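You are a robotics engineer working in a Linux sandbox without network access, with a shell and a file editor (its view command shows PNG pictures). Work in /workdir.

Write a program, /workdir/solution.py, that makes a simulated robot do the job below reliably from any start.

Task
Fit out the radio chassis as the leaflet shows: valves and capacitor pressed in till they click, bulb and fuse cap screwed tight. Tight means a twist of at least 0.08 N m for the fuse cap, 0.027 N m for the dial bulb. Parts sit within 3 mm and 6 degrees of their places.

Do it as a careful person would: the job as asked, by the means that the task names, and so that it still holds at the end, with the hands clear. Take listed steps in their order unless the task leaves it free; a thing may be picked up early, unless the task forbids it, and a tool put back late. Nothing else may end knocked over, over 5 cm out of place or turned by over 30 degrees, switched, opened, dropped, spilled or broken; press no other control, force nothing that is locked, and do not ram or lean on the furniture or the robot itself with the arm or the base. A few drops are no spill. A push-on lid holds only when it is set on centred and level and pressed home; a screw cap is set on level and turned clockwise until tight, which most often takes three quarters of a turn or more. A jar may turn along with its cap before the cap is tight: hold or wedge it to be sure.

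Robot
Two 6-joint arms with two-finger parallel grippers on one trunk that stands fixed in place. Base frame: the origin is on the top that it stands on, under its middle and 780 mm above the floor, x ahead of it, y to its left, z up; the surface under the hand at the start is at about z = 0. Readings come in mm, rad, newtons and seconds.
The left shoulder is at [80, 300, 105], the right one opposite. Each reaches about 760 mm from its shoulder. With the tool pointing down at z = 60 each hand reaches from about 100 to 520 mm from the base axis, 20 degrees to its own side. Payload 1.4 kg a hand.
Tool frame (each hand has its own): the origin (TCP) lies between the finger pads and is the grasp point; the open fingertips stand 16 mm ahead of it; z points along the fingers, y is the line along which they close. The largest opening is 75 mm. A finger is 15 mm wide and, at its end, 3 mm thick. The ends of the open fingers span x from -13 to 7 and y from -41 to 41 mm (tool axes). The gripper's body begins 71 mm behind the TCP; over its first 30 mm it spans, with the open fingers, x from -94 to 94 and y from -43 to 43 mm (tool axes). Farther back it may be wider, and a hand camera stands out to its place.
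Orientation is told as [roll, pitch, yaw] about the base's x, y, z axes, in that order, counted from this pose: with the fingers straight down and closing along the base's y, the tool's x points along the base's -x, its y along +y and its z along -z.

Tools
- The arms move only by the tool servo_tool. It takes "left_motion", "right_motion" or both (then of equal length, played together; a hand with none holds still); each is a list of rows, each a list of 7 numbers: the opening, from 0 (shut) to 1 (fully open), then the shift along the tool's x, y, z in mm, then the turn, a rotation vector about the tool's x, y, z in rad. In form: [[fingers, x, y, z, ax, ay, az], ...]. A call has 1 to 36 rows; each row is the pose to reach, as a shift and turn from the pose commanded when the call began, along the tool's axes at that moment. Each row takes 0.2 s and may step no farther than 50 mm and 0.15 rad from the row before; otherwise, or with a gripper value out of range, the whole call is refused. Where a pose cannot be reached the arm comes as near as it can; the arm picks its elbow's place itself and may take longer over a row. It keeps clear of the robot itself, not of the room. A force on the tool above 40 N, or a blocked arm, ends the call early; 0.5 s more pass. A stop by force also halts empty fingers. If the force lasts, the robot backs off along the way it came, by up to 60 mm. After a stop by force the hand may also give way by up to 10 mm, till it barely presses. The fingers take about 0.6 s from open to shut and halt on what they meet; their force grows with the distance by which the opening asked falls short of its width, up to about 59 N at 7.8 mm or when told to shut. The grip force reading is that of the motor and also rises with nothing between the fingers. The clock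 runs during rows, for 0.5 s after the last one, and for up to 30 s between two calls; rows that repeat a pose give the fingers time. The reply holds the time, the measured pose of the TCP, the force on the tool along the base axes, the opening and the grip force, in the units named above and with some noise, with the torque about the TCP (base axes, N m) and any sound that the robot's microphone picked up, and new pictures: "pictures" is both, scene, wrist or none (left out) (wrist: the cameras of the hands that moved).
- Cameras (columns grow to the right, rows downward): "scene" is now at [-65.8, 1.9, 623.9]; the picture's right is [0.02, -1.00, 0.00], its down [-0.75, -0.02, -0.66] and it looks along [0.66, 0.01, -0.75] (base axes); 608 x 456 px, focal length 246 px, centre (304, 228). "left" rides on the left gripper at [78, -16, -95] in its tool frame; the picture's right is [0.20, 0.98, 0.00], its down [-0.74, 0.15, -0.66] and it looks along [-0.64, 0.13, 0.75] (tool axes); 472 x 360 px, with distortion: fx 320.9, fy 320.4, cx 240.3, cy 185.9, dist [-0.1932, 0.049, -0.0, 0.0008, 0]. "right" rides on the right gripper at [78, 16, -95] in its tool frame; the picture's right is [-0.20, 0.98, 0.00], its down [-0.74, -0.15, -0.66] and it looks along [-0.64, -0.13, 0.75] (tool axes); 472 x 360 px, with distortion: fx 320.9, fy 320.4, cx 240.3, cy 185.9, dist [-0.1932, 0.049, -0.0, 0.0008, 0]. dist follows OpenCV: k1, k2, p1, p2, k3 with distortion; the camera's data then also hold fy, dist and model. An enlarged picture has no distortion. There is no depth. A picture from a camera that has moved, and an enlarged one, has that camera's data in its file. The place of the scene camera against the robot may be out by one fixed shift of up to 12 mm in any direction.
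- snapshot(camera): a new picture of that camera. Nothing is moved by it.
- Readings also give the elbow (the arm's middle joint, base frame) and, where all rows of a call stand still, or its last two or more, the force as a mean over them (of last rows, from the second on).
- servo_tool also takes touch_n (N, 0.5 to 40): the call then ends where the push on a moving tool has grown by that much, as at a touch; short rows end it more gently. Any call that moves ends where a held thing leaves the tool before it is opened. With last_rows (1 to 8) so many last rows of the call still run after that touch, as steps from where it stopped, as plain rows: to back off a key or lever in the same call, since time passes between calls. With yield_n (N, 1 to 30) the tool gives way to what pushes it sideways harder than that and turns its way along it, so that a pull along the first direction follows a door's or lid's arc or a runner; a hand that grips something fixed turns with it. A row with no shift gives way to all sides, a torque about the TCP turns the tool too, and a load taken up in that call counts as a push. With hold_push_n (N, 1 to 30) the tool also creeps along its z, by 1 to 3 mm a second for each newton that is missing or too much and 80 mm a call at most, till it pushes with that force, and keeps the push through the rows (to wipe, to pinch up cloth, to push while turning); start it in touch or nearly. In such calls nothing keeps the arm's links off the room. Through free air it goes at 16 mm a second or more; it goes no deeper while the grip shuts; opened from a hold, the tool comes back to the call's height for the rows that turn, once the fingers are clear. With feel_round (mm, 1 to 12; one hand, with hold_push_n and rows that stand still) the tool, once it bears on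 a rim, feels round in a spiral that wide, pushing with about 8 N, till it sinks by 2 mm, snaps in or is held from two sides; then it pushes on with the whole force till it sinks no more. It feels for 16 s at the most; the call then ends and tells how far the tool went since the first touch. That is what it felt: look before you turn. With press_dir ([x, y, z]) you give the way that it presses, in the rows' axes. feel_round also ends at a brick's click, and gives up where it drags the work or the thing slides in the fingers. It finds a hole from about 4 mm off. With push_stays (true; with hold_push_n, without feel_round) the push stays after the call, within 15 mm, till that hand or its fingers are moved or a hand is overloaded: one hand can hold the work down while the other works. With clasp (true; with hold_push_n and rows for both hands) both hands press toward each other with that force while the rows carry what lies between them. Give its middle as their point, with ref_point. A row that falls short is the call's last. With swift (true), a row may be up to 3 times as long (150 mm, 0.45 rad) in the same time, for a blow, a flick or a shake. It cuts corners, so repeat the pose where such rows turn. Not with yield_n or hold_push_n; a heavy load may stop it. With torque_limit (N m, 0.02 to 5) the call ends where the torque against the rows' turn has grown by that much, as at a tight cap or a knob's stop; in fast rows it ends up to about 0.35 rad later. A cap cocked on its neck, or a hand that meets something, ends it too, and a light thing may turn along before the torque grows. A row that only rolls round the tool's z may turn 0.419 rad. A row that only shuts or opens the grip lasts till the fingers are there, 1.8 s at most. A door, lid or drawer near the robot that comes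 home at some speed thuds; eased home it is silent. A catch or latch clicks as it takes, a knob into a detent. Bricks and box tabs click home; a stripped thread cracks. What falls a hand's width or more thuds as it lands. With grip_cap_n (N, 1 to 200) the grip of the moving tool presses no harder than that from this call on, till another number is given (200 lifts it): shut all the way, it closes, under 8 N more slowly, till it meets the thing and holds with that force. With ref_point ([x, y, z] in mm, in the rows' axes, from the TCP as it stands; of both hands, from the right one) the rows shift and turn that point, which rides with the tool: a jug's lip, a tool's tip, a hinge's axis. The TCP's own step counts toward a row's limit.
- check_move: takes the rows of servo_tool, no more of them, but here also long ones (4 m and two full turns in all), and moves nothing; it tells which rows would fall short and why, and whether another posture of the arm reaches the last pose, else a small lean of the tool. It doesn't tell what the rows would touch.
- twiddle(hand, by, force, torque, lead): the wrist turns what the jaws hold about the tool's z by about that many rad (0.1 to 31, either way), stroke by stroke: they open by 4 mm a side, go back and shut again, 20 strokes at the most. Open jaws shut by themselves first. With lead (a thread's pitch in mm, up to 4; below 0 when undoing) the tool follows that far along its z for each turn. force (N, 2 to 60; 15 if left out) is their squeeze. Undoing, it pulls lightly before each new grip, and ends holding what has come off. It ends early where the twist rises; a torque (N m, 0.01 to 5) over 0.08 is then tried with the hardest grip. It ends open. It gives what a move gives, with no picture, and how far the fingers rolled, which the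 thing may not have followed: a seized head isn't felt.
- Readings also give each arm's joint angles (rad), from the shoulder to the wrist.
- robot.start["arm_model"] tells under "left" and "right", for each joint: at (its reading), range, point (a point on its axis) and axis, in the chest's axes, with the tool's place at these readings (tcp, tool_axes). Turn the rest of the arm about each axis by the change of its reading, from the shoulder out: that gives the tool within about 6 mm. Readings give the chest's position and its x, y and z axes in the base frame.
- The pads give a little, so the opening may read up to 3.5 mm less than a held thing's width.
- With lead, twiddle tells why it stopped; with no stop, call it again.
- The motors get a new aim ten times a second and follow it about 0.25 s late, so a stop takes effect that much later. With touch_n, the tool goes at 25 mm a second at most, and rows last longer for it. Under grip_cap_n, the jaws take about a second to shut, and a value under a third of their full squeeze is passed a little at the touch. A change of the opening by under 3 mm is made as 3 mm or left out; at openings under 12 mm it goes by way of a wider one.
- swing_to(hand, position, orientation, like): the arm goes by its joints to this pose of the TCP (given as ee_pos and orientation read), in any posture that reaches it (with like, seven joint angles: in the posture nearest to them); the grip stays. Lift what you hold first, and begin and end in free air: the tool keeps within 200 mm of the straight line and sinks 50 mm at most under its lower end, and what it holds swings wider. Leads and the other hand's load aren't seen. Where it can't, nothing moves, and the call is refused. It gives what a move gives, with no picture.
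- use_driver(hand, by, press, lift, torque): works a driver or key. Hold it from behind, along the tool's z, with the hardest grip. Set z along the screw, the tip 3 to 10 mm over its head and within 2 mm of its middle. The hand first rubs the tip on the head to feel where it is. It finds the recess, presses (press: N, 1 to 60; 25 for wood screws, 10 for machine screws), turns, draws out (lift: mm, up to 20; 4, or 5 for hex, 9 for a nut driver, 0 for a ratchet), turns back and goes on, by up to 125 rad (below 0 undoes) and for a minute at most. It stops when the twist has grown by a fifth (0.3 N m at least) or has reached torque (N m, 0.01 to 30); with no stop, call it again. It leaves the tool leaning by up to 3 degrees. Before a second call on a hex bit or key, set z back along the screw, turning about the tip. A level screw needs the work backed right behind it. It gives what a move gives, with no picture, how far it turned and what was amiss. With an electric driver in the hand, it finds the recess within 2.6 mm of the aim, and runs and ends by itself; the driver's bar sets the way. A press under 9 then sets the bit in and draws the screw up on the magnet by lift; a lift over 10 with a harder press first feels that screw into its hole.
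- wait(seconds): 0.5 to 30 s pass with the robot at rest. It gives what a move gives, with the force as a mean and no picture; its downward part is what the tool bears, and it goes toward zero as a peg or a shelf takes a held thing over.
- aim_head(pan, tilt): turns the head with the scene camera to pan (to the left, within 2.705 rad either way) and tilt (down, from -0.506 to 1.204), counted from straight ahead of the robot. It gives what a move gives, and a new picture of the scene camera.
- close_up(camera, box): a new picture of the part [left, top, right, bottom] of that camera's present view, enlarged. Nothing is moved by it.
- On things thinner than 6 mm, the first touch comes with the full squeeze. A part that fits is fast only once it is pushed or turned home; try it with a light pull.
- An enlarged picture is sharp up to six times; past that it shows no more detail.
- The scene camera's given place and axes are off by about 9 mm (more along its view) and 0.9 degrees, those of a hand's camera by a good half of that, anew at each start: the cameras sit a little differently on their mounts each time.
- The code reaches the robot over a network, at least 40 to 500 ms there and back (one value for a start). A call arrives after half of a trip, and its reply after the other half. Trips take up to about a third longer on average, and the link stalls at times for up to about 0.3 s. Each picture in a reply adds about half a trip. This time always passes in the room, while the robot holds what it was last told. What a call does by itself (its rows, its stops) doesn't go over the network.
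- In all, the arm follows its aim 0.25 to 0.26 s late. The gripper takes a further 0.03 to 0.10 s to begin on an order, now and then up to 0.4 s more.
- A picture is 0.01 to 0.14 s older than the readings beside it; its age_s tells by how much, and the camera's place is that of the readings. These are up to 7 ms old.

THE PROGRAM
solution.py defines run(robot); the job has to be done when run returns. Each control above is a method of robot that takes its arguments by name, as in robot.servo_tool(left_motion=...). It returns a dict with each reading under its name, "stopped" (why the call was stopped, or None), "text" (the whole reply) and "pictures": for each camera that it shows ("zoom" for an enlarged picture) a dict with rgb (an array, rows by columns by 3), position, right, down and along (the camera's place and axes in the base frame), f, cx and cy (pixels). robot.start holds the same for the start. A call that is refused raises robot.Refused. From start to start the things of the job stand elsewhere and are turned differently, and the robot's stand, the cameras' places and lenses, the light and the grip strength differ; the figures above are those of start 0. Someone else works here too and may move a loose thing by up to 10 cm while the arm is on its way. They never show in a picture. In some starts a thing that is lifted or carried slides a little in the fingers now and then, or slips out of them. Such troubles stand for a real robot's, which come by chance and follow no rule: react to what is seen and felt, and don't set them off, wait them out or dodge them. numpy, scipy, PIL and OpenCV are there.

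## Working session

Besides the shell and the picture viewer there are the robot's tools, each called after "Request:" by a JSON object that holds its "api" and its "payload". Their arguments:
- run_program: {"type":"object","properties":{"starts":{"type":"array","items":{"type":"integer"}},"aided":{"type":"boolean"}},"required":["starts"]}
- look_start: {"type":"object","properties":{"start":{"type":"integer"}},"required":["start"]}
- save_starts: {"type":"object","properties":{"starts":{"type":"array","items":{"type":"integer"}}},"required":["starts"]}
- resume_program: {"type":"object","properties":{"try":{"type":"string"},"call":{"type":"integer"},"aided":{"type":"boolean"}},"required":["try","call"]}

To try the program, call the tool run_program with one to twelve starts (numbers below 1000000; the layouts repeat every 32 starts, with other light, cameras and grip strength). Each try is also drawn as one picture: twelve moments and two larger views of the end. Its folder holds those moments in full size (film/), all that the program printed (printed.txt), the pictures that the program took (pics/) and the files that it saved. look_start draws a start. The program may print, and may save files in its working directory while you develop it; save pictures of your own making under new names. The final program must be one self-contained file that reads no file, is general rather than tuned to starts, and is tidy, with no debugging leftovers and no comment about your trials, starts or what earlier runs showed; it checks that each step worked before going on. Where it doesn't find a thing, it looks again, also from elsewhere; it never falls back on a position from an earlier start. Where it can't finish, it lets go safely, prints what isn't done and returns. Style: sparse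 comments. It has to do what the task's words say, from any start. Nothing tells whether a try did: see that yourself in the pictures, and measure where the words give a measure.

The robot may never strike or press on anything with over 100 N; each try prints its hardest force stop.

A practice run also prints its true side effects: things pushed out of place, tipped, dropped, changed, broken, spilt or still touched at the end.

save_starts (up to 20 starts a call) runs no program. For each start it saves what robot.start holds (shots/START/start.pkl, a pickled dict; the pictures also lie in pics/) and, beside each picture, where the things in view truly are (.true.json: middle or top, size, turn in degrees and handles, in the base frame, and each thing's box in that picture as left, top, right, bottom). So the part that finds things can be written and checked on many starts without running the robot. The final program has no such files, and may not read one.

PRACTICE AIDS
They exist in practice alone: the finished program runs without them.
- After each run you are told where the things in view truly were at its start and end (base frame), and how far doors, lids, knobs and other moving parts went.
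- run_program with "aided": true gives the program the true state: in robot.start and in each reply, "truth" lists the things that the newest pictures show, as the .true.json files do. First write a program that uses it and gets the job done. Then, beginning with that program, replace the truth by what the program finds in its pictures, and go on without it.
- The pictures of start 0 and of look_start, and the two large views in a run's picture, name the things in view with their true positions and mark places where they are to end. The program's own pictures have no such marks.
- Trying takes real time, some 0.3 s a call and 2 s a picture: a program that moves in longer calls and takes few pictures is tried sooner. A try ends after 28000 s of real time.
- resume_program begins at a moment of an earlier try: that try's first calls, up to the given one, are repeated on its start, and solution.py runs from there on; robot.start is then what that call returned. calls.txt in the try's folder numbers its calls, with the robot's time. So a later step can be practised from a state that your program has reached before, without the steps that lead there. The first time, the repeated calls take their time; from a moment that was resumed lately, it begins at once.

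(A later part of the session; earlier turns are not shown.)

```bash
cd /workdir && cat src/job.py
```

```text
# ---------------------------------------------------------------- the job

STEPS = [(BULB, 'bulb'), (FUSE, 'fuse'), (CAP, 'fuse'), (LARGE, 'large valve'), (CAPACITOR, 'capacitor'), (RED, 'red valve')]
STEPS += [(kind, socket) for kind in (SMALL, CAN) for socket in ('left', 'middle', 'right')]
STEPS += [(COPPER, 'copper coil'), (SILVER, 'silver coil')]
CLICKING = [LARGE, CAPACITOR, RED, SMALL]
# the foot's height when set on the thread and when tight, and the squeeze and twist to screw with
THREADS = {BULB: (5.5, -0.5, 22, 0.06), CAP: (17.5, 11.5, 30, 0.16)}
PITCH = 2.0
# how a part may sit in the fingers, and how it may slide there, in the tool's axes
PLAY, SLIDE = np.array([1.5, 0.8, 1.5, 0.012, 0.03, 0.012]), np.array([6, 0.3, 6, 0.005, 0.15, 0.005])


class Seat:
    """Where a part is to end."""

    def __init__(self, kind, name):
        self.kind, self.name = kind, name
        self.T = shift([*SOCKETS[name][:2], PLATE + 0.7])
        self.mouth = SOCKETS[name][4] - 0.7
        self.rest, self.home = THREADS.get(kind, (0, 0))[:2]

    def at(self, height):
        return shift(height * UP) @ self.T

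    def offset(self, T):
        return T[:3, 3] - self.T[:3, 3]

    def holds(self, T):
        return alike(self.kind, T, self.at(self.home), 2.6, 0.09)


class Hands(Bench):
    """Taking parts up, measuring them in the fingers and setting them down."""

    def confirm(self, arm, part):
        """Looks at the part from close by, and tells whether it is as it was thought to be."""
        kind, before, cover = part.kind, part.T, self.cover(part)
        view = arm.look_at(kind.frame(before, 10))
        if share_seen(kind, before, view, cover) < 0.4:
            self.note('hidden', kind.name)
            return True
        spread = leeway(kind, before) + [0, 0, 2.5 if floor_at(*before[:2, 3]) == PLATE else 0.7, 0.005, 0.005, 0]
        fit = refind(kind, before, view, spread, spread * [2, 2, 1, 1, 1, 1], cover)
        other = refind(kind, flipped(kind, fit.T), view, spread, spread * [2, 2, 1, 1, 1, 1], cover)
        self.note('confirm', kind.name, fit.score, fit.count, 'flip', other.evidence - fit.evidence, 'moved', ((fit.T - before) @ kind.middle)[:3, 3], np.degrees(angle_between(fit.T[:3, 2], before[:3, 2])), draw=(view, kind, fit.T))
        if kind is not FUSE and other.evidence > fit.evidence + (3.5 if kind.square else 0.04 * fit.count):
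            fit = other
        if fit.score < 0.45:
            self.parts.remove(part)
            raise Trouble('the %s is not where it was' % kind.name)
        part.T = fit.T
        return alike(kind, fit.T, before, 6, 0.15)

    def take(self, part, move):
        arm, kind, planned = move.arm, part.kind, part.T
        width = grip_width(kind, move.hold)
        self.park(self.arms[arm.side > 0])
        arm.grip = min(1, (width + 11) / FULL)
        self.go(arm, move.pick @ shift([0, 0, -50]))
        if not self.confirm(arm, part):
            return False
        pick = part.T @ inv(planned) @ move.pick
        arm.glide(pick @ shift([0, 0, -40]), pick @ shift([0, 0, -10]))
        arm.glide(pick, step=5)
        self.note('at', arm.T[:3, 3] - pick[:3, 3], arm=arm)
        arm.open_to(0, 1, grip_cap_n=kind.squeeze)
        if not -5 < arm.opening - width < 3:
            self.note('missed', width, arm=arm)
            self.parts.remove(part)
            self.withdraw(arm, width + 11)
            raise Trouble('the fingers missed the %s' % kind.name)
        arm.load, arm.hold, part.likeness = part, pinched(kind, inv(arm.T) @ part.T), None
        self.lift(arm)
        self.measure_hold(arm)
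        return True

    def lift(self, arm):
        x, y, z = arm.held[:3, 3]
        height = max(30, PLATE + arm.load.kind.rise - z) if floor_at(x, y) == PLATE else 30
        arm.glide(shift(height * UP) @ arm.T)

    def measure_hold(self, arm, view=None):
        """Measures how the load sits in the fingers, and tells whether it could be made out."""
        part, kind = arm.load, arm.load.kind
        if not arm.laden:
            raise Trouble('the %s has left the fingers' % kind.name)
        view = view or arm.look_at(kind.frame(arm.held, 8))
        tool = view.T @ inv(arm.lens)
        for stray, least in ((SLIDE, 0.52), (2.5 * SLIDE, 0.42)):
            fit = refind(kind, tool @ pinched(kind, arm.hold), view, PLAY, stray, self.cover(part), tool[:3, :3])
            self.note('hold', fit.score, fit.count, 'slid', (inv(tool) @ fit.T - arm.hold)[:3, 3], np.degrees(angle_between(fit.T[:3, 2], (tool @ arm.hold)[:3, 2])), arm=arm, draw=(view, kind, fit.T))
            if fit.score > least:
                arm.hold = inv(tool) @ fit.T
                return True
        return False

    def sight(self, arm, points, free=False):
        """Measures the hand against the chassis; gives a close view of the points."""
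        wide, close = arm.look(), arm.look_at(points)
        bodies = self.bodies(arm.load) + ([(arm.load.kind.block, arm.held)] if arm.load else [])
        fit = locate([wide, close], [2, 1.5, 1, 0.5], (3, 0.01), bodies)
        self.note('sight', fit.score, fit.count, (wide.T @ inv(arm.lens) - arm.T)[:3, 3])
        if fit.score < 0.4:
            raise Trouble('the %s hand cannot make out the chassis' % arm.hand)
        if free:
            arm.add_sighting(wide, fit.information)
        tool = wide.T @ inv(arm.lens)
        arm.nudge = tool @ inv(arm.T) @ arm.nudge
        close.covers = hand_covers(tool, arm.opening)
        return close

    def withdraw(self, arm, opening, part=None):
        """Opens the fingers and draws them straight back."""
        arm.open_to(opening, 3)
        tools = arm.T @ shift(np.outer([30, 40, 50], -UP))
        q = arm.joints_for(tools)
        clear = (arm.room(q) > 0.02) & (arm.gaps(q, opening, self.solids(part)) > 0)
        arm.glide(tools[max(0, clear.cumprod().sum() - 1)], step=10)

    def let_go(self, arm):
        part, arm.load = arm.load, None
        self.withdraw(arm, grip_width(part.kind, arm.hold) + 8, part)

    @staticmethod
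    def tool_for(arm, T):
        """The tool's pose that gives its load the pose T."""
        return aligned(arm.load.kind, T, arm.held) @ inv(arm.hold)

    def bring(self, arm, plan, levels):
        """Takes the load to over the best place for it as it sits in the fingers; gives that place."""
        part = arm.load
        for _ in range(4):
            hold = arm.hold
            part.level, goal, put = plan.best_put(arm, hold, levels)
            self.go(arm, shift((30 if part.level else part.kind.rise) * UP) @ put)
            self.measure_hold(arm)
            if alike(part.kind, hold, arm.hold, 3, 0.08):
                break
        return goal

    def set_down(self, arm, goal):
        part = arm.load
        arm.glide(self.tool_for(arm, shift(12 * UP) @ goal))
        arm.glide(self.tool_for(arm, shift(3 * UP) @ goal), step=4)
        arm.push(1.5, 5)
        self.note('down', (arm.held - goal)[:3, 3], arm.held[:3, 2], arm=arm)
        part.T = shift(((arm.held - goal) @ part.kind.middle)[:3, 3] * [1, 1, 0]) @ goal
        self.let_go(arm)

    def free_hands(self):
        """Sets down what a hand still holds; forgets where a part is that has left it."""
        for arm in self.arms:
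            part = arm.load
            if part and arm.laden:
                self.lift(arm)
                self.set_down(arm, self.bring(arm, Plan(self.arms, part, None, self.solids(part)), [1, 2]))
            elif part:
                part.T, part.level, arm.load = arm.held, 3, None
                if floor_at(*part.T[:2, 3]) < PLATE or part.T[2, 3] > PLATE + 20:
                    self.parts.remove(part)
                self.withdraw(arm, 2 * part.kind.radius + 8, part)


class Job(Hands):
    def fit_out(self, kind, name):
        seat, troubles, chores = Seat(kind, name), 0, [self.check_table]
        for _ in range(30):
            try:
                while chores:
                    chores.pop(0)()
                if self.advance(seat):
                    return
            except (Trouble, self.robot.Refused) as trouble:
                self.note('TROUBLE', trouble)
                troubles, chores = troubles + 1, [self.free_hands, self.survey]
                if troubles > 7:
                    raise
        raise Trouble('the %s does not get to its socket' % kind.name)

    def advance(self, seat):
        """Makes one carry, and tells whether the seat is filled."""
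        plan, move = self.choose(seat)
        arm, part = move.arm, plan.part
        self.note('move', part.kind.name, arm.hand, 'level', move.level, 'cost %.1f tilt %.0f' % (move.cost, np.degrees(np.arctan2(-move.hold[0, 2], -move.hold[2, 2]))), 'for', seat.name)
        if not self.take(part, move):
            return False
        goal = self.bring(arm, plan, range(move.level, 3))
        if part.level:
            self.set_down(arm, goal)
            part.level = 3 if plan.seat is None else part.level
            return False
        if not self.insert(arm, seat):
            self.note('NOT HOME')
            return False
        part.socket, part.T = seat.name, seat.at(seat.home)
        return True

    def choose(self, seat):
        """The next carry: of a part for this seat, or of one that is in its way."""
        parts = [part for part in self.loose() if part.kind is seat.kind]
        if not parts:
            raise Trouble('no %s was found' % seat.kind.name)
        parts, goal = [part for part in parts if part.level < 3] or parts, seat.at(seat.rest)
        for self.clutter[0].give in (0, 6, 12):
            plans = [Plan(self.arms, part, goal, self.solids(part)) for part in parts]
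            options = [(plan, move) for plan in plans if (move := plan.first_move(plan.part.level - 1))]
            if options:
                return min(options, key=lambda option: option[1].cost)
            for part in parts:
                others = [other for other in self.loose() if other is not part]
                others = sorted(others, key=lambda other: np.linalg.norm(other.middle - part.middle))[:4]
                for group in [[other] for other in others] + [others]:
                    if Plan(self.arms, part, goal, self.solids(part, *group)).first_move(2):
                        for other in group:
                            plan = Plan(self.arms, other, None, self.solids(other))
                            if move := plan.first_move(1):
                                return plan, move
        raise Trouble('the %s cannot be got at' % seat.kind.name)

    def foot_over(self, arm, seat, free=False):
        """Measures how the load's foot stands against its seat."""
        points = np.vstack([seat.kind.frame(arm.held, 6), apply(seat.at(seat.mouth), corners([-22, -22, -8], [22, 22, 0]))])
        if not self.measure_hold(arm, self.sight(arm, points, free)):
            raise Trouble('the %s cannot be made out in the fingers' % seat.kind.name)
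        self.note('FOOT', seat.offset(arm.held), arm.held[:2, 2], self.true(seat))
        return seat.offset(arm.held)

    def enter(self, arm, seat):
        """Gets the load's foot into the socket's mouth."""
        self.foot_over(arm, seat, True)
        if seat.kind in (CAP, CAN):
            arm.glide(self.tool_for(arm, seat.at(seat.rest + seat.kind.rise - 4)), step=5)
        for _ in range(5):
            arm.glide(self.tool_for(arm, seat.at(seat.mouth + 9)), step=8)
            self.foot_over(arm, seat, True)
            arm.glide(self.tool_for(arm, seat.at(seat.mouth + 4.5)), step=3)
            arm.glide(self.tool_for(arm, seat.at(seat.mouth + 2)), step=3)
            if self.slip_over(arm, seat) if seat.kind is CAN else self.feel_in(arm, seat):
                return
            arm.glide(shift(8 * UP) @ arm.T, step=4)
        raise Trouble('the %s does not go into its socket' % seat.kind.name)

    def slip_over(self, arm, seat):
        arm.sway(arm.held[:3, 3], seat.offset(arm.held) - seat.mouth * UP)
        return self.foot_over(arm, seat)[2] < seat.mouth - 1

    def feel_in(self, arm, seat):
        foot = seat.offset(arm.held) - arm.inward
        arm.push(2, 3)
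        if seat.offset(arm.held)[2] < seat.mouth - 4 and self.foot_over(arm, seat)[2] < seat.mouth - 2.2:
            return True
        for width in (3, 3.5, 4.5):
            arm.stir(-foot, width, 2, 32)
            foot = self.foot_over(arm, seat)
            if foot[2] < seat.mouth - 2.2 or (seat.kind is CAP and width > 3 and np.hypot(*foot[:2]) < 2):
                return True
            if np.hypot(*foot[:2]) > 6 or arm.held[2, 2] < 0.997:
                break
        return False

    def sink(self, arm, seat):
        """Works the load down its socket; gives the height that its foot is left at."""
        for force in (7, 11, 15, 19, 23) if seat.kind is FUSE else (4, 8, 12):
            if seat.kind is FUSE:
                arm.wriggle(seat.at(seat.mouth)[:3, 3], force)
            else:
                arm.stir([0, 0, 0], 2.5, force, 14)
            self.note('sink', force, seat.offset(arm.held), arm=arm)
            height = self.foot_over(arm, seat)[2]
            if height < (4 if seat.kind in CLICKING else 0.5 if seat.kind is FUSE else 1.5):
                break
        return height

    def press(self, arm, seat):
        """Presses down, till the click where one is due, and eases off again."""
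        for force in (18, 24, 30) if seat.kind in CLICKING else (25,) if seat.kind is FUSE else (10,):
            if 'snap' not in arm.sounds:
                arm.push(force, 6)
                self.note('press', force, seat.offset(arm.T), arm=arm)
        arm.push(1, 8)

    def insert(self, arm, seat):
        part, kind, arm.sounds = arm.load, seat.kind, ''
        self.enter(arm, seat)
        height = seat.rest if kind in THREADS else self.sink(arm, seat)
        if kind in CLICKING:
            self.press(arm, seat)
        else:
            arm.push(1, 6)
        clicked = 'snap' in arm.sounds
        part.T = seat.at(0 if clicked else max(height, 0))
        self.let_go(arm)
        self.examine(arm, part, seat)
        if kind in THREADS:
            return self.screw(part, seat) and seat.holds(part.T)
        if 1.8 < seat.offset(part.T)[2] < 7 or (kind in CLICKING and not clicked):
            clicked |= self.press_top(part, seat)
        return seat.holds(part.T) and (clicked or kind not in CLICKING)

    def examine(self, arm, part, seat):
        """Measures how the part stands in its socket."""
        kind = part.kind
        view = self.sight(arm, kind.frame(part.T, 12), True)
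        fit = refind(kind, part.T, view, [0.7, 0.7, 3, 0.02, 0.02, 0.02], [0.5, 0.5, 5, 0.02, 0.02, 0.01], self.cover(part))
        self.note('EXAMINE', fit.score, fit.count, seat.offset(fit.T), fit.T[:2, 2], self.true(seat), draw=(view, kind, fit.T))
        if fit.score < 0.45:
            self.parts.remove(part)
            raise Trouble('the %s did not stay in its socket' % kind.name)
        part.T = fit.T

    def press_top(self, part, seat):
        """Presses the part home with the tips of shut fingers, and tells whether it clicked."""
        top = seat.at(seat.offset(part.T)[2] + part.kind.length)
        tools = np.vstack([top @ about(2, np.arange(24) * np.pi / 12) @ about(1, -np.pi - np.radians(tilt)) @ shift([-x, 0, -TIP])
                           for tilt, x in [(0, 4), (10, 1), (20, -2), (30, -4)]])
        stations = [(shift(height * UP) @ tools, 0) for height in (0, 20, -seat.offset(part.T)[2])]
        costs = np.array([cost_of(arm, stations, self.solids(part)) for arm in self.arms]) + np.repeat([0.3, 0, 0.3, 0.8], 24)
        if np.isinf(costs.min()):
            raise Trouble('the %s cannot be pressed' % part.kind.name)
        arm, tool = self.arms[costs.min(1).argmin()], tools[costs.min(0).argmin()]
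        self.park(self.arms[arm.side > 0])
        self.go(arm, shift(20 * UP) @ tool)
        arm.open_to(0, 1, grip_cap_n=20)
        self.sight(arm, part.kind.frame(part.T, 20), True)
        arm.glide(shift(8 * UP) @ tool, step=5)
        arm.glide(shift(2 * UP) @ tool, step=3)
        arm.sounds = ''
        arm.push(4, 3)
        self.press(arm, seat)
        part.T = seat.at(np.clip((arm.T - tool)[2, 3] + seat.offset(part.T)[2] + 1, 0, None))
        arm.glide(shift(20 * UP) @ arm.T)
        arm.open_to(45, 3)
        self.examine(arm, part, seat)
        return 'snap' in arm.sounds

    def sweep(self, part, seat):
        """The arm and the tool's poses, 5 degrees apart and clockwise, for the best stroke."""
        kind, best = part.kind, (np.inf,)
        for arm in self.arms:
            for tilt in (0, 10, 20, 30):
                tools = seat.at(seat.rest) @ about(2, -np.radians(np.arange(0, 360, 5))) @ inv(hold_of(kind.grips[0], tilt, 6))
                cost = cost_of(arm, [(shift(-depth * UP) @ tools, 2 * kind.radius + 9) for depth in (0, 5)], self.solids(part))
                for count in (25, 19, 13, 9):
                    windows = (np.arange(72)[:, None] + np.arange(count)) % 72
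                    worst = cost[windows].max(1) + 60 / count + 0.02 * tilt
                    if worst.min() < best[0]:
                        best = (worst.min(), arm, tools[windows[worst.argmin()]])
        if np.isinf(best[0]):
            raise Trouble('there is no room to turn the %s' % kind.name)
        return best[1:]

    def screw(self, part, seat):
        """Turns the part clockwise, stroke by stroke, till twice in a row the twist stops the hand."""
        kind, width = part.kind, 2 * part.kind.radius
        (arm, tools), (squeeze, twist) = self.sweep(part, seat), THREADS[kind][2:]
        self.park(self.arms[arm.side > 0])
        arm.grip = (width + 9) / FULL
        self.go(arm, tools[0] @ shift([0, 0, -35]))
        self.sight(arm, kind.frame(part.T, 15), True)
        arm.glide(tools[0], step=8)
        turned, stops = 0.0, 0
        while stops < 2 and turned < 28:
            lower = shift(-min(PITCH * turned / (2 * np.pi), seat.rest - seat.home - 1) * UP)
            arm.glide(lower @ tools[0])
            arm.open_to(0, 1, grip_cap_n=squeeze)
            if abs(arm.opening - width + 1) > 3:
                break
            T = arm.T
            turns = [seat.at(-min(k, 3)) @ about(2, -np.radians(5 * k)) @ inv(seat.T) @ T for k in range(1, len(tools))]
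            stopped = arm.trace(T, turns, torque_limit=twist)['stopped']
            angle = -twist_of(arm.T @ inv(T))[5]
            turned += max(angle, 0.2)
            stops = 0 if 'torque' not in (stopped or '') else stops + 1 if angle < 0.45 else 1
            self.note('stroke', np.degrees(angle), 'dz', (arm.T - T)[2, 3], self.true(seat) if stopped else '', arm=arm)
            arm.open_to(width + 9, 1)
            arm.follow(arm.joints_for(lower @ tools[np.clip(round(np.degrees(angle) / 5), 0, len(tools) - 1)::-1]), step=20)
        part.T = seat.at(seat.home if stops == 2 else seat.rest)
        self.withdraw(arm, width + 9, part)
        self.examine(arm, part, seat)
        return stops == 2
```

```bash
cd /workdir && cat src/arm.py src/bench.py
```

```text
# ---------------------------------------------------------------- the arms

JOINTS = [0, 1, 3, 4, 5, 6]
LINKS = np.array([[20, 0, 0], [0, 0, 264.0], [-60, 0, 245.0], [0, 0, 74.05], [44.05, 0, 166.33]])
LINK_MASS = np.array([1.47, 0.98, 0.47, 0.4, 0.75])
# shift and turn of the foot, joint offsets, give per N m, shift and turn of the camera
CAL_SPREAD = np.r_[[12] * 3, 0.004, 0.004, 0.02, [0.02] * 3, [0.06] * 3, 1e-4, 0.001, 0.002, 0.004, 0.004, 1e-4, [7] * 3, [0.008] * 3]
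CAL_USUAL = np.r_[np.zeros(12), 0, 0.0005, 0.0015, 0.003, 0.003, 0, np.zeros(6)]


def frames(q):
    """Shoulder, elbow, wrist pitch, wrist yaw and tool for joint angles q, from the arm's foot."""
    q = np.moveaxis(np.asarray(q, float), -1, 0)
    found = [about(2, q[0]) @ shift(LINKS[0])]
    for angle, link in zip(q[1:4], LINKS[1:4]):
        found.append(found[-1] @ about(1, angle) @ shift(link))
    return found + [found[-1] @ about(0, q[4]) @ about(2, q[5]) @ shift(LINKS[4])]


def angles_for(T):
    """Inverse of frames; beyond reach the elbow comes out straight."""
    wrist = apply(T, -LINKS[4])
    yaw = np.arctan2(wrist[..., 1], wrist[..., 0])
    M = about(2, -yaw) @ T
    pitch = np.arctan2(M[..., 0, 2], M[..., 2, 2]) % (2 * np.pi)
    r = np.hypot(wrist[..., 0], wrist[..., 1]) - LINKS[0, 0] - LINKS[3, 2] * np.sin(pitch)
    z = wrist[..., 2] - LINKS[3, 2] * np.cos(pitch)
    upper, fore = np.linalg.norm(LINKS[1:3], axis=1)
    bend = np.arccos(np.clip((r * r + z * z - upper ** 2 - fore ** 2) / (2 * upper * fore), -1, 1))
    shoulder = np.arctan2(r, z) - np.arctan2(fore * np.sin(bend), upper + fore * np.cos(bend))
    elbow = bend - np.arctan2(LINKS[2, 0], LINKS[2, 2])
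    return np.stack([yaw, shoulder, elbow, pitch - shoulder - elbow, -np.arcsin(np.clip(M[..., 1, 2], -1, 1)),
                     np.arctan2(M[..., 1, 0], M[..., 1, 1])], -1)


def gravity_load(q):
    F = frames(q)
    points = np.array([np.zeros(3)] + [f[:3, 3] for f in F[:4]] + [F[3][:3, 3]])
    axes = np.array([UP] + [F[0][:3, 1]] * 3 + [F[3][:3, 0], F[4][:3, 2]])
    centres = np.vstack([(points[1:4] + points[2:5]) / 2, apply(F[4], [[-44, 0, -131], [-44, 0, -90]])])
    lever = centres[None] - points[:, None]
    moment = axes[:, None, 1] * lever[..., 0] - axes[:, None, 0] * lever[..., 1]
    return (moment * np.triu(np.ones((6, 5)), -1)) @ LINK_MASS * 9.81e-3


class Arm:
    """One arm, with the model that maps its readings to where the hand truly is."""

    def __init__(self, robot, hand):
        self.robot, self.hand = robot, hand
        self.side = side = 1 if hand == 'left' else -1
        start, model = robot.start, robot.start['arm_model'][hand]
        chest = pose(np.array(start['chest axes']).T, start['chest position'])
        self.root = chest @ shift([*model['point'][0][:2], model['point'][1][2]])
        ends = (np.array(model['range'])[JOINTS].T - [0, 0, 0, 0, np.pi / 2, 0]) * [-side, 1, 1, 1, -side, -side]
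        self.lo, self.hi = np.maximum(ends.min(0), [-1.9, -0.9, 0.45, -9, -1.35, -9]), np.minimum(ends.max(0), [1.9, 9, 2.8, 9, 1.35, 9])
        self.reply = start
        self.grip, self.sounds = 1.0, ''
        self.load = self.hold = None
        self.stand = self.nudge = np.eye(4)
        self.cal = CAL_USUAL.copy()
        self.sightings = []
        self.finger_sighting = None
        self.mount = inv(self.read) @ camera_pose(start['pictures'][hand])
        self.looks = 1

    def reading(self, name):
        return self.reply[self.hand + '_' + name]

    @property
    def opening(self):
        return self.reading('opening')

    @property
    def read(self):
        return pose(Rot.from_euler('xyz', self.reading('orientation')).as_matrix() @ DOWN, self.reading('ee_pos'))

    @property
    def motors(self):
        return angles_for(inv(self.root) @ self.read)

    @property
    def foot(self):
        return self.nudge @ self.stand @ self.root @ shifted(self.cal[:6])

    @property
    def held(self):
        return self.T @ self.hold

    @property
    def laden(self):
        return self.opening > self.load.kind.radius

    @property
    def inward(self):
        """Toward the arm's foot; a hand that presses down gives way in the other direction."""
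        return unit((self.foot - self.T)[:3, 3] * [1, 1, 0])

    @property
    def rest(self):
        return self.stand @ pose(heading(self.side * 0.35, 0.75), [280, self.side * 380, 320])

    @property
    def lens(self):
        return self.mount @ shifted(self.cal[18:])

    def slack(self, q):
        return self.cal[6:12] + self.cal[12:18] * gravity_load(q)

    @property
    def q(self):
        return self.motors + self.slack(self.motors)

    @property
    def T(self):
        return self.tool_at(self.q)

    def tool_at(self, q):
        return self.foot @ frames(q)[4]

    def joints_for(self, T):
        return angles_for(inv(self.foot) @ T)

    def room(self, q):
        """How far the joints are from their nearest stop."""
        q = q - self.slack(np.array([0, 0.5, 1.3, 1.0, 0, 0]))
        return np.minimum(q - self.lo, self.hi - q).min(-1)

    def reading_for(self, q):
        return self.root @ frames(q - self.slack(q - self.slack(q)))[4]

    def calibrate(self):
        def misfit(cal):
            foot, lens = self.stand @ self.root @ shifted(cal[:6]), self.mount @ shifted(cal[18:])
            tools = frames(motors + cal[6:12] + cal[12:18] * loads)[4]
            errors = np.array(backs) @ foot @ tools @ lens
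            errors = np.c_[errors[:, :3, 3], Rot.from_matrix(errors[:, :3, :3]).as_rotvec()]
            found = [np.einsum('kij,kj->ki', weights, errors).ravel(), (cal - CAL_USUAL) / CAL_SPREAD]
            if self.finger_sighting:
                found.append(self.finger_sighting[1] @ twist_of(self.finger_sighting[0] @ lens))
            return np.concatenate(found)

        motors, loads, backs, weights = (np.array(column) for column in zip(*self.sightings))
        count = 6 * len(motors)
        for _ in range(3):
            r = misfit(self.cal)
            J = np.array([(misfit(self.cal + 1e-3 * s) - r) / 1e-3 for s in np.diag(CAL_SPREAD)]).T
            w = np.r_[np.repeat(1 / (1 + (r[:count].reshape(-1, 6) ** 2).sum(1) / 40), 6), np.ones(len(r) - count)]
            self.cal = self.cal - CAL_SPREAD * np.linalg.solve((J * w[:, None]).T @ J, J.T @ (w * r))

    def add_sighting(self, view, information):
        self.sightings.append((view.motors, gravity_load(view.motors), inv(view.T), whitener(information, 0.4, 0.0015)))
        self.calibrate()
        self.nudge = np.eye(4)

    def look(self, box=(0, 0, 472, 360)):
        view = View(self.robot.close_up(camera=self.hand, box=[float(b) for b in box])['pictures']['zoom'])
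        self.looks += 1
        if self.looks < 8:
            self.mount = between(self.mount, inv(self.read) @ view.given, 1 / self.looks)
        view.motors = angles_for(inv(self.root) @ view.given @ inv(self.mount))
        view.tool = self.tool_at(view.motors + self.slack(view.motors))
        view.T = view.tool @ self.lens
        view.covers = hand_covers(view.tool, self.opening)
        return view

    def look_at(self, points):
        return self.look(box_round(apply(inv(self.T @ self.lens), points), 300, (240, 186), (472, 360)))

    def send(self, rows, **options):
        rows = [[float(v) for v in row] for row in rows]
        self.reply = self.robot.servo_tool(**{self.hand + '_motion': rows}, **options)
        self.sounds += ' '.join(line for line in self.reply['text'].splitlines() if line.startswith('heard'))
        return self.reply

    def follow(self, path, step=40.0, turn=0.13, **options):
        """Runs through the joint angles in turn, by straight lines between them."""
        dense = [self.q]
        for q in path:
            dense += list(np.linspace(dense[-1], q, int(np.abs(q - dense[-1]).max() / 0.02) + 2)[1:])
        poses = frames(dense)[4]
        gaps = inv(poses[:-1]) @ poses[1:]
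        effort = np.maximum(np.linalg.norm(gaps[:, :3, 3], axis=1) / step, Rot.from_matrix(gaps[:, :3, :3]).magnitude() / turn)
        way = np.r_[0, np.cumsum(effort + 1e-6)]
        marks = np.linspace(0, way[-1], int(way[-1] * 1.1) + 2)[1:]
        if len(marks) > 2:
            marks = np.r_[0.4 * marks[0], marks[:-1], marks[-1] - 0.3 * marks[0], marks[-1]]
        goals = [self.reading_for(np.array([np.interp(m, way, column) for column in np.array(dense).T])) for m in marks]
        for chunk in np.array_split(np.arange(len(goals)), (len(goals) + 17) // 18):
            back = inv(self.read)
            if self.send([[self.grip, *twist_of(back @ goals[k])] for k in chunk], **options)['stopped']:
                raise Trouble('the %s arm was stopped: %s' % (self.hand, self.reply['stopped']))

    def glide(self, *goals, step=15.0, **options):
        """Takes the tool along straight lines."""
        poses = [self.T]
        for T in goals:
            poses += [between(poses[-1], T, share) for share in np.linspace(0, 1, 7)[1:]]
        self.follow(self.joints_for(np.array(poses[1:])), step, 0.1, **options)

    def trace(self, base, poses, **options):
        """One row for each pose, as a move from the base pose: the load that the arm bears now stays on."""
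        q = self.joints_for(np.array([base] + list(poses)))
        back = inv(self.reading_for(q[0]))
        return self.send([[self.grip, *twist_of(back @ self.reading_for(angles))] for angles in q[1:]], **options)

    def open_to(self, opening, rows=2, **options):
        self.grip = float(np.clip(opening / FULL, 0, 1))
        return self.send([[self.grip, 0, 0, 0, 0, 0, 0]] * rows, **options)

    def push(self, force, rows, **options):
        return self.send([[self.grip, 0, 0, 0, 0, 0, 0]] * rows, hold_push_n=force, press_dir=self.row_axis(-UP), **options)

    def stir(self, centre, width, force, rows):
        """Presses down and spirals out and back in, round a centre that is given from where the tool stands."""
        T, steps = self.T, np.arange(rows)
        radii, angles = np.interp(steps, [0, 0.45 * rows, rows - 1], [0.8, width, 0]), self.looks + steps * np.pi / 4
        ring = np.c_[radii * np.cos(angles), radii * np.sin(angles), 0 * angles] + np.multiply(centre, [1, 1, 0])
        self.trace(T, shift(ring) @ T, hold_push_n=force, press_dir=self.row_axis(-UP))

    def sway(self, foot, gap):
        """Sinks through the gap and a little farther while the load's foot swings round, to slip a tube over a rim."""
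        T, steps = self.T, np.arange(32)
        radii, angles = np.interp(steps, [0, 3, 26, 31], [1, 3, 5.5, 0]), self.looks + steps * np.pi / 4
        ring = np.c_[radii * np.cos(angles), radii * np.sin(angles), 0 * angles]
        turns = rot(0.011 * np.cross(ring, UP) + np.outer(0.015 * radii * np.sin(steps * np.pi / 3), UP))
        depths = np.linspace(0, gap[2] + 4, 32)
        ways = ring - gap * [1, 1, 0] - np.outer(depths, UP) + np.outer(0.4 * np.maximum(depths - gap[2], 0), self.inward)
        self.trace(T, [pose(R, foot + way) @ shift(-foot) @ T for R, way in zip(turns, ways)])

    def wriggle(self, point, force):
        """Presses down while twisting to and fro, and rocking a little, about the point."""
        steps = np.arange(1, 25) * np.pi / 4
        rock = 0.03 * np.sin(steps / 6)
        turns = rot(np.c_[rock * np.cos(0.7 * steps), rock * np.sin(0.7 * steps), 0.18 * np.sin(steps)])
        T = self.T
        self.trace(T, [pose(R, point) @ shift(-point) @ T for R in turns], hold_push_n=force, press_dir=self.row_axis(-UP))

    def row_axis(self, direction):
        """A true direction, in the axes that the rows are told in."""
        return [float(v) for v in unit((inv(self.read) @ self.reading_for(self.joints_for(shift(8 * unit(direction)) @ self.T)))[:3, 3])]

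    def gaps(self, q, opening, solids, held=None, enough=12.0, floors=()):
        """At each of the joint angles, how near the hand, its load and the forearm come to anything."""
        F = [self.foot @ f for f in frames(q)]
        groups = [(apply(F[4], balls[:, :3]), balls[:, 3]) for balls in hand_balls(opening, self.side)]
        shoulder, elbow, pitch, yaw = (f[:, None, :3, 3] for f in F[:4])
        palm, upper = groups[2][0] - shoulder, unit(elbow - shoulder)
        along = np.clip((palm * upper).sum(-1, keepdims=True), -100, LINKS[1, 2])
        own = (np.linalg.norm(palm - along * upper, axis=-1) - groups[2][1]).min(1) - 55
        groups.append((np.concatenate([elbow + s * (pitch - elbow) for s in (0, 0.25, 0.5, 0.75, 1)], 1), np.full(5, 48)))
        groups.append((yaw, np.full(1, 48)))
        if held:
            balls = held[0].balls()
            groups.append((apply(F[4] @ held[1], balls[:, :3]), balls[:, 3]))
        gap = np.where(own > 0, clearance(groups, solids, enough), own)
        if floors:
            low = np.minimum((clearance(groups[:1], floors, 2) + 1) * enough / 3, clearance(groups[1:], floors, enough))
            gap = np.minimum(gap, low)
        return gap

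    def solids(self):
        F = [self.foot @ f for f in frames(self.q)]
        points = [f[:3, 3] for f in F[:4]]
        return [rod_solid(a - 30 * unit(b - a), b + 30 * unit(b - a), 55) for a, b in zip(points, points[1:])] + [
            box_solid([-100, -70, -200], [100, 70, 25], F[4])]


# ---------------------------------------------------------------- the robot at its table

# x, y, z, azimuth, lean and roll of the left tool for looks at the chassis
SIGHTING_POSES = [(-70, 90, 210, -0.6, 0.4, 0), (-100, 30, 180, 0, 0.3, 0), (-40, 120, 180, -1.2, 0.3, 0),
                  (-220, 110, 170, -0.4, 0.05, 0), (-210, -60, 170, -0.3, 0.3, 0.8), (-60, 260, 190, -1.4, 0.3, 0),
                  (-40, 90, 185, -0.6, 0.3, 0.9), (-60, 40, 180, -0.6, 0.35, -0.9), (-60, 30, 170, -0.6, 0.65, 0)]
# spots of the table's left half, each with the side from which the hand's camera looks at it
SURVEY = [(-160, 70, 0, 120), (-160, 250, -60, -100), (-150, 430, 0, -100), (-20, 440, -40, 120), (-10, 260, -40, 140),
          (110, 260, -60, 120), (120, 420, -150, -130), (110, 460, -100, 90)]


class Bench:
    """The arms and cameras, and what is known of the things on the table."""

    def __init__(self, robot):
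        self.robot = robot
        self.arms = [Arm(robot, 'left'), Arm(robot, 'right')]
        self.parts, self.clutter = [], []
        self.stand = self.eye = self.head = None
        self.surveys = 0

    def solids(self, *skip):
        neck = Solid(self.stand @ shift([0, 0, 300]), [55, 300])
        return FIXTURES + self.clutter + [neck] + [p.kind.solid(p.T) for p in self.parts if p not in skip]

    def bodies(self, *skip):
        return [(p.kind.block, p.T) for p in self.parts if p not in skip]

    def cover(self, part):
        return FURNITURE + self.bodies(part) + (COLLARS if part.kind not in (CAP, CAN) else [])

    def loose(self):
        return [part for part in self.parts if not part.socket]

    def scene(self, points):
        pic = self.head
        box = box_round(apply(inv(self.eye), points), pic['f'], (pic['cx'], pic['cy']), pic['rgb'].shape[1::-1])
        view = View(self.robot.close_up(camera='scene', box=box)['pictures']['zoom'])
        view.T = self.eye
        view.covers = [cover for arm in self.arms for cover in hand_covers(arm.T, arm.opening)]
        return view

    def go(self, arm, T):
        other = self.arms[arm.side > 0]
        arm.nudge = np.eye(4)
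        path = route(arm, arm.joints_for(T), self.solids(arm.load) + other.solids(), arm.load and (arm.load.kind, arm.hold))
        arm.follow(path)

    def park(self, *arms):
        for arm in arms or self.arms:
            if np.linalg.norm(arm.T[:3, 3] - arm.rest[:3, 3]) > 40:
                self.go(arm, arm.rest)

    def set_up(self):
        for arm in self.arms:
            arm.follow(arm.joints_for(np.array([pose(heading(0, 0.4), [380, arm.side * 300, 220]), arm.rest])))
        self.find_chassis()
        for arm in self.arms:
            arm.stand = self.stand
        for arm in self.arms:
            self.calibrate(arm)
            self.park(arm)

    def find_chassis(self):
        for pan, tilt in [(0.0, 0.9), (0.0, 0.8), (0.2, 0.9), (-0.2, 0.9)]:
            self.head = self.robot.aim_head(pan=pan, tilt=tilt)['pictures']['scene']
            given = self.eye = camera_pose(self.head)
            view = self.scene(corners([260, -340, 0], [520, 340, 100]))
            seek_chassis(view)
            if locate([view], [5, 4, 3, 2, 1], (15, 0.05)).score > 0.5:
                self.eye = view.T
                self.sight_head((15, 0.05))
                self.stand = shift(self.eye[:3, 3]) @ about(2, twist_of(self.eye @ inv(given))[5]) @ shift(-given[:3, 3])
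                self.stand[2, 3] = 0
                return
        raise Trouble('the chassis was not found')

    def sight_head(self, spread):
        views = [self.scene(corners([-80, y - 85, 54], [80, y + 85, 64])) for y in (-85, 85)]
        locate(views, [2, 1, 0.5, 0.5], spread, self.bodies())
        self.eye = views[0].T

    def calibrate(self, arm):
        views, s = [], arm.side
        for x, y, z, azimuth, lean, roll in SIGHTING_POSES:
            q = arm.joints_for(pose(heading(s * azimuth, lean, s * roll), [x, s * y + 0.3 * self.stand[1, 3], z]))
            if arm.room(q) < 0.03:
                continue
            arm.follow([q])
            view = arm.look()
            if len(views) < 5:
                turn_onto_chassis(view, 0.05 if views else 0.2)
                view.covers = hand_covers(view.T @ inv(arm.lens), arm.opening)
            fit = locate([view], [5, 4, 3, 2, 1.5, 1, 0.6], (15, 0.05))
            self.note('sight', arm.hand, round(fit.score, 2), fit.count, twist_of(inv(view.tool @ arm.lens) @ view.T)[:3])
            if fit.score > 0.5:
                arm.add_sighting(view, fit.information)
                views.append(view)
        if len(views) < 3:
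            raise Trouble('the %s hand could not see the chassis' % arm.hand)
        lens, views = arm.lens, views[-3:] + [arm.look((60, 90, 420, 340))]
        fit = Fit([(view, finger_edges(arm.opening)) for view in views], lambda x: [inv(lens @ shifted(x))] * len(views),
                  lambda x: x / np.repeat([3, 0.008], 3), np.zeros(6), [2, 1.5, 1, 0.6, 0.4])
        arm.finger_sighting = (inv(lens @ shifted(fit.x)), whitener(fit.information, 0.15, 0.001))
        arm.calibrate()

    def vantage(self, arm, spot, offset):
        """The tool's pose that has the spot in plain view, from as near as may be to that offset."""
        steps = np.array([[x, y, z] for x in (-120, -60, 0, 60) for y in (-60, 0, 60) for z in (-50, 0, 50)])
        sight = turn_to([0, -0.27, 1], UP) @ inv(arm.lens)
        tools = np.vstack([shift(spot + way) @ turn_to(UP, -way) @ about(2, np.arange(24) * np.pi / 12) @ sight for way in offset + steps])
        cost = cost_of(arm, [(tools, FULL)], self.solids() + [box_solid([-900, -900, 0], [900, 900, 135])])
        cost += np.repeat(np.linalg.norm(steps, axis=1) / 30, 24) + 0.4 * np.abs(arm.joints_for(tools) - arm.q).sum(1)
        return tools[cost.argmin()] if np.isfinite(cost.min()) else None

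    def overview(self):
        self.park()
        views = [self.scene(corners([-250, 0, 0], [200, side * 480, 60])) for side in (1, -1)]
        locate(views, [3, 2, 1], (4, 0.006), self.bodies(), landmarks)
        return prepared(views)

    def hand_views(self, arm):
        """Views of the arm's half of the table, from other sides each time."""
        views, arm.grip = [], 1.0
        for x, y, dx, dy in SURVEY:
            offset = apply(about(2, 0.7 * (self.surveys % 3 - 3 * (self.surveys % 3 > 1))), [dx, arm.side * dy, 300])
            tool = self.vantage(arm, np.array([x, arm.side * y, 20.0]), offset)
            if tool is not None:
                self.go(arm, tool)
                views.append(arm.look())
                locate(views[-1:], [3, 2, 1], (2, 0.005), self.bodies(), landmarks)
        self.park(arm)
        return prepared(views)

    def survey(self):
        """Finds the loose parts and whatever else stands on the table."""
        views = self.overview() + self.hand_views(self.arms[0]) + self.hand_views(self.arms[1])
        self.surveys += 1
        self.parts = search(views, self.parts)
        self.clutter = [Clutter(views, np.array([arm.foot[:2, 3] for arm in self.arms]))]
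        self.note('survey', len(self.parts), '; '.join('%s %.2f %s %s' % (p.kind.name, getattr(p, 'merit', 9), p.middle.round(), p.T[:3, 2].round(1)) for p in self.loose()), keep=dict(parts=[(p.kind.name, p.T, p.socket) for p in self.parts], heights=self.clutter[0].heights))

    def check_table(self):
        """Surveys anew if a loose part no longer looks as it did."""
        views = self.overview()
        for view in views:
            for part in self.parts:
                if part.socket:
                    blank(view, part.kind.block, part.T, 1)
        for part in self.loose():
            stencil, before = Stencil.of(part.kind), part.likeness
            part.likeness = stencil.score(part.T[None], views)[0] if stencil.match(part.T[None], views)[2][0] > 0.5 else None
            if before and part.likeness and part.likeness < before - 0.15:
                self.note('changed', part.kind.name, before, part.likeness)
                self.parts.remove(part)
                self.survey()
                return self.check_table()
```

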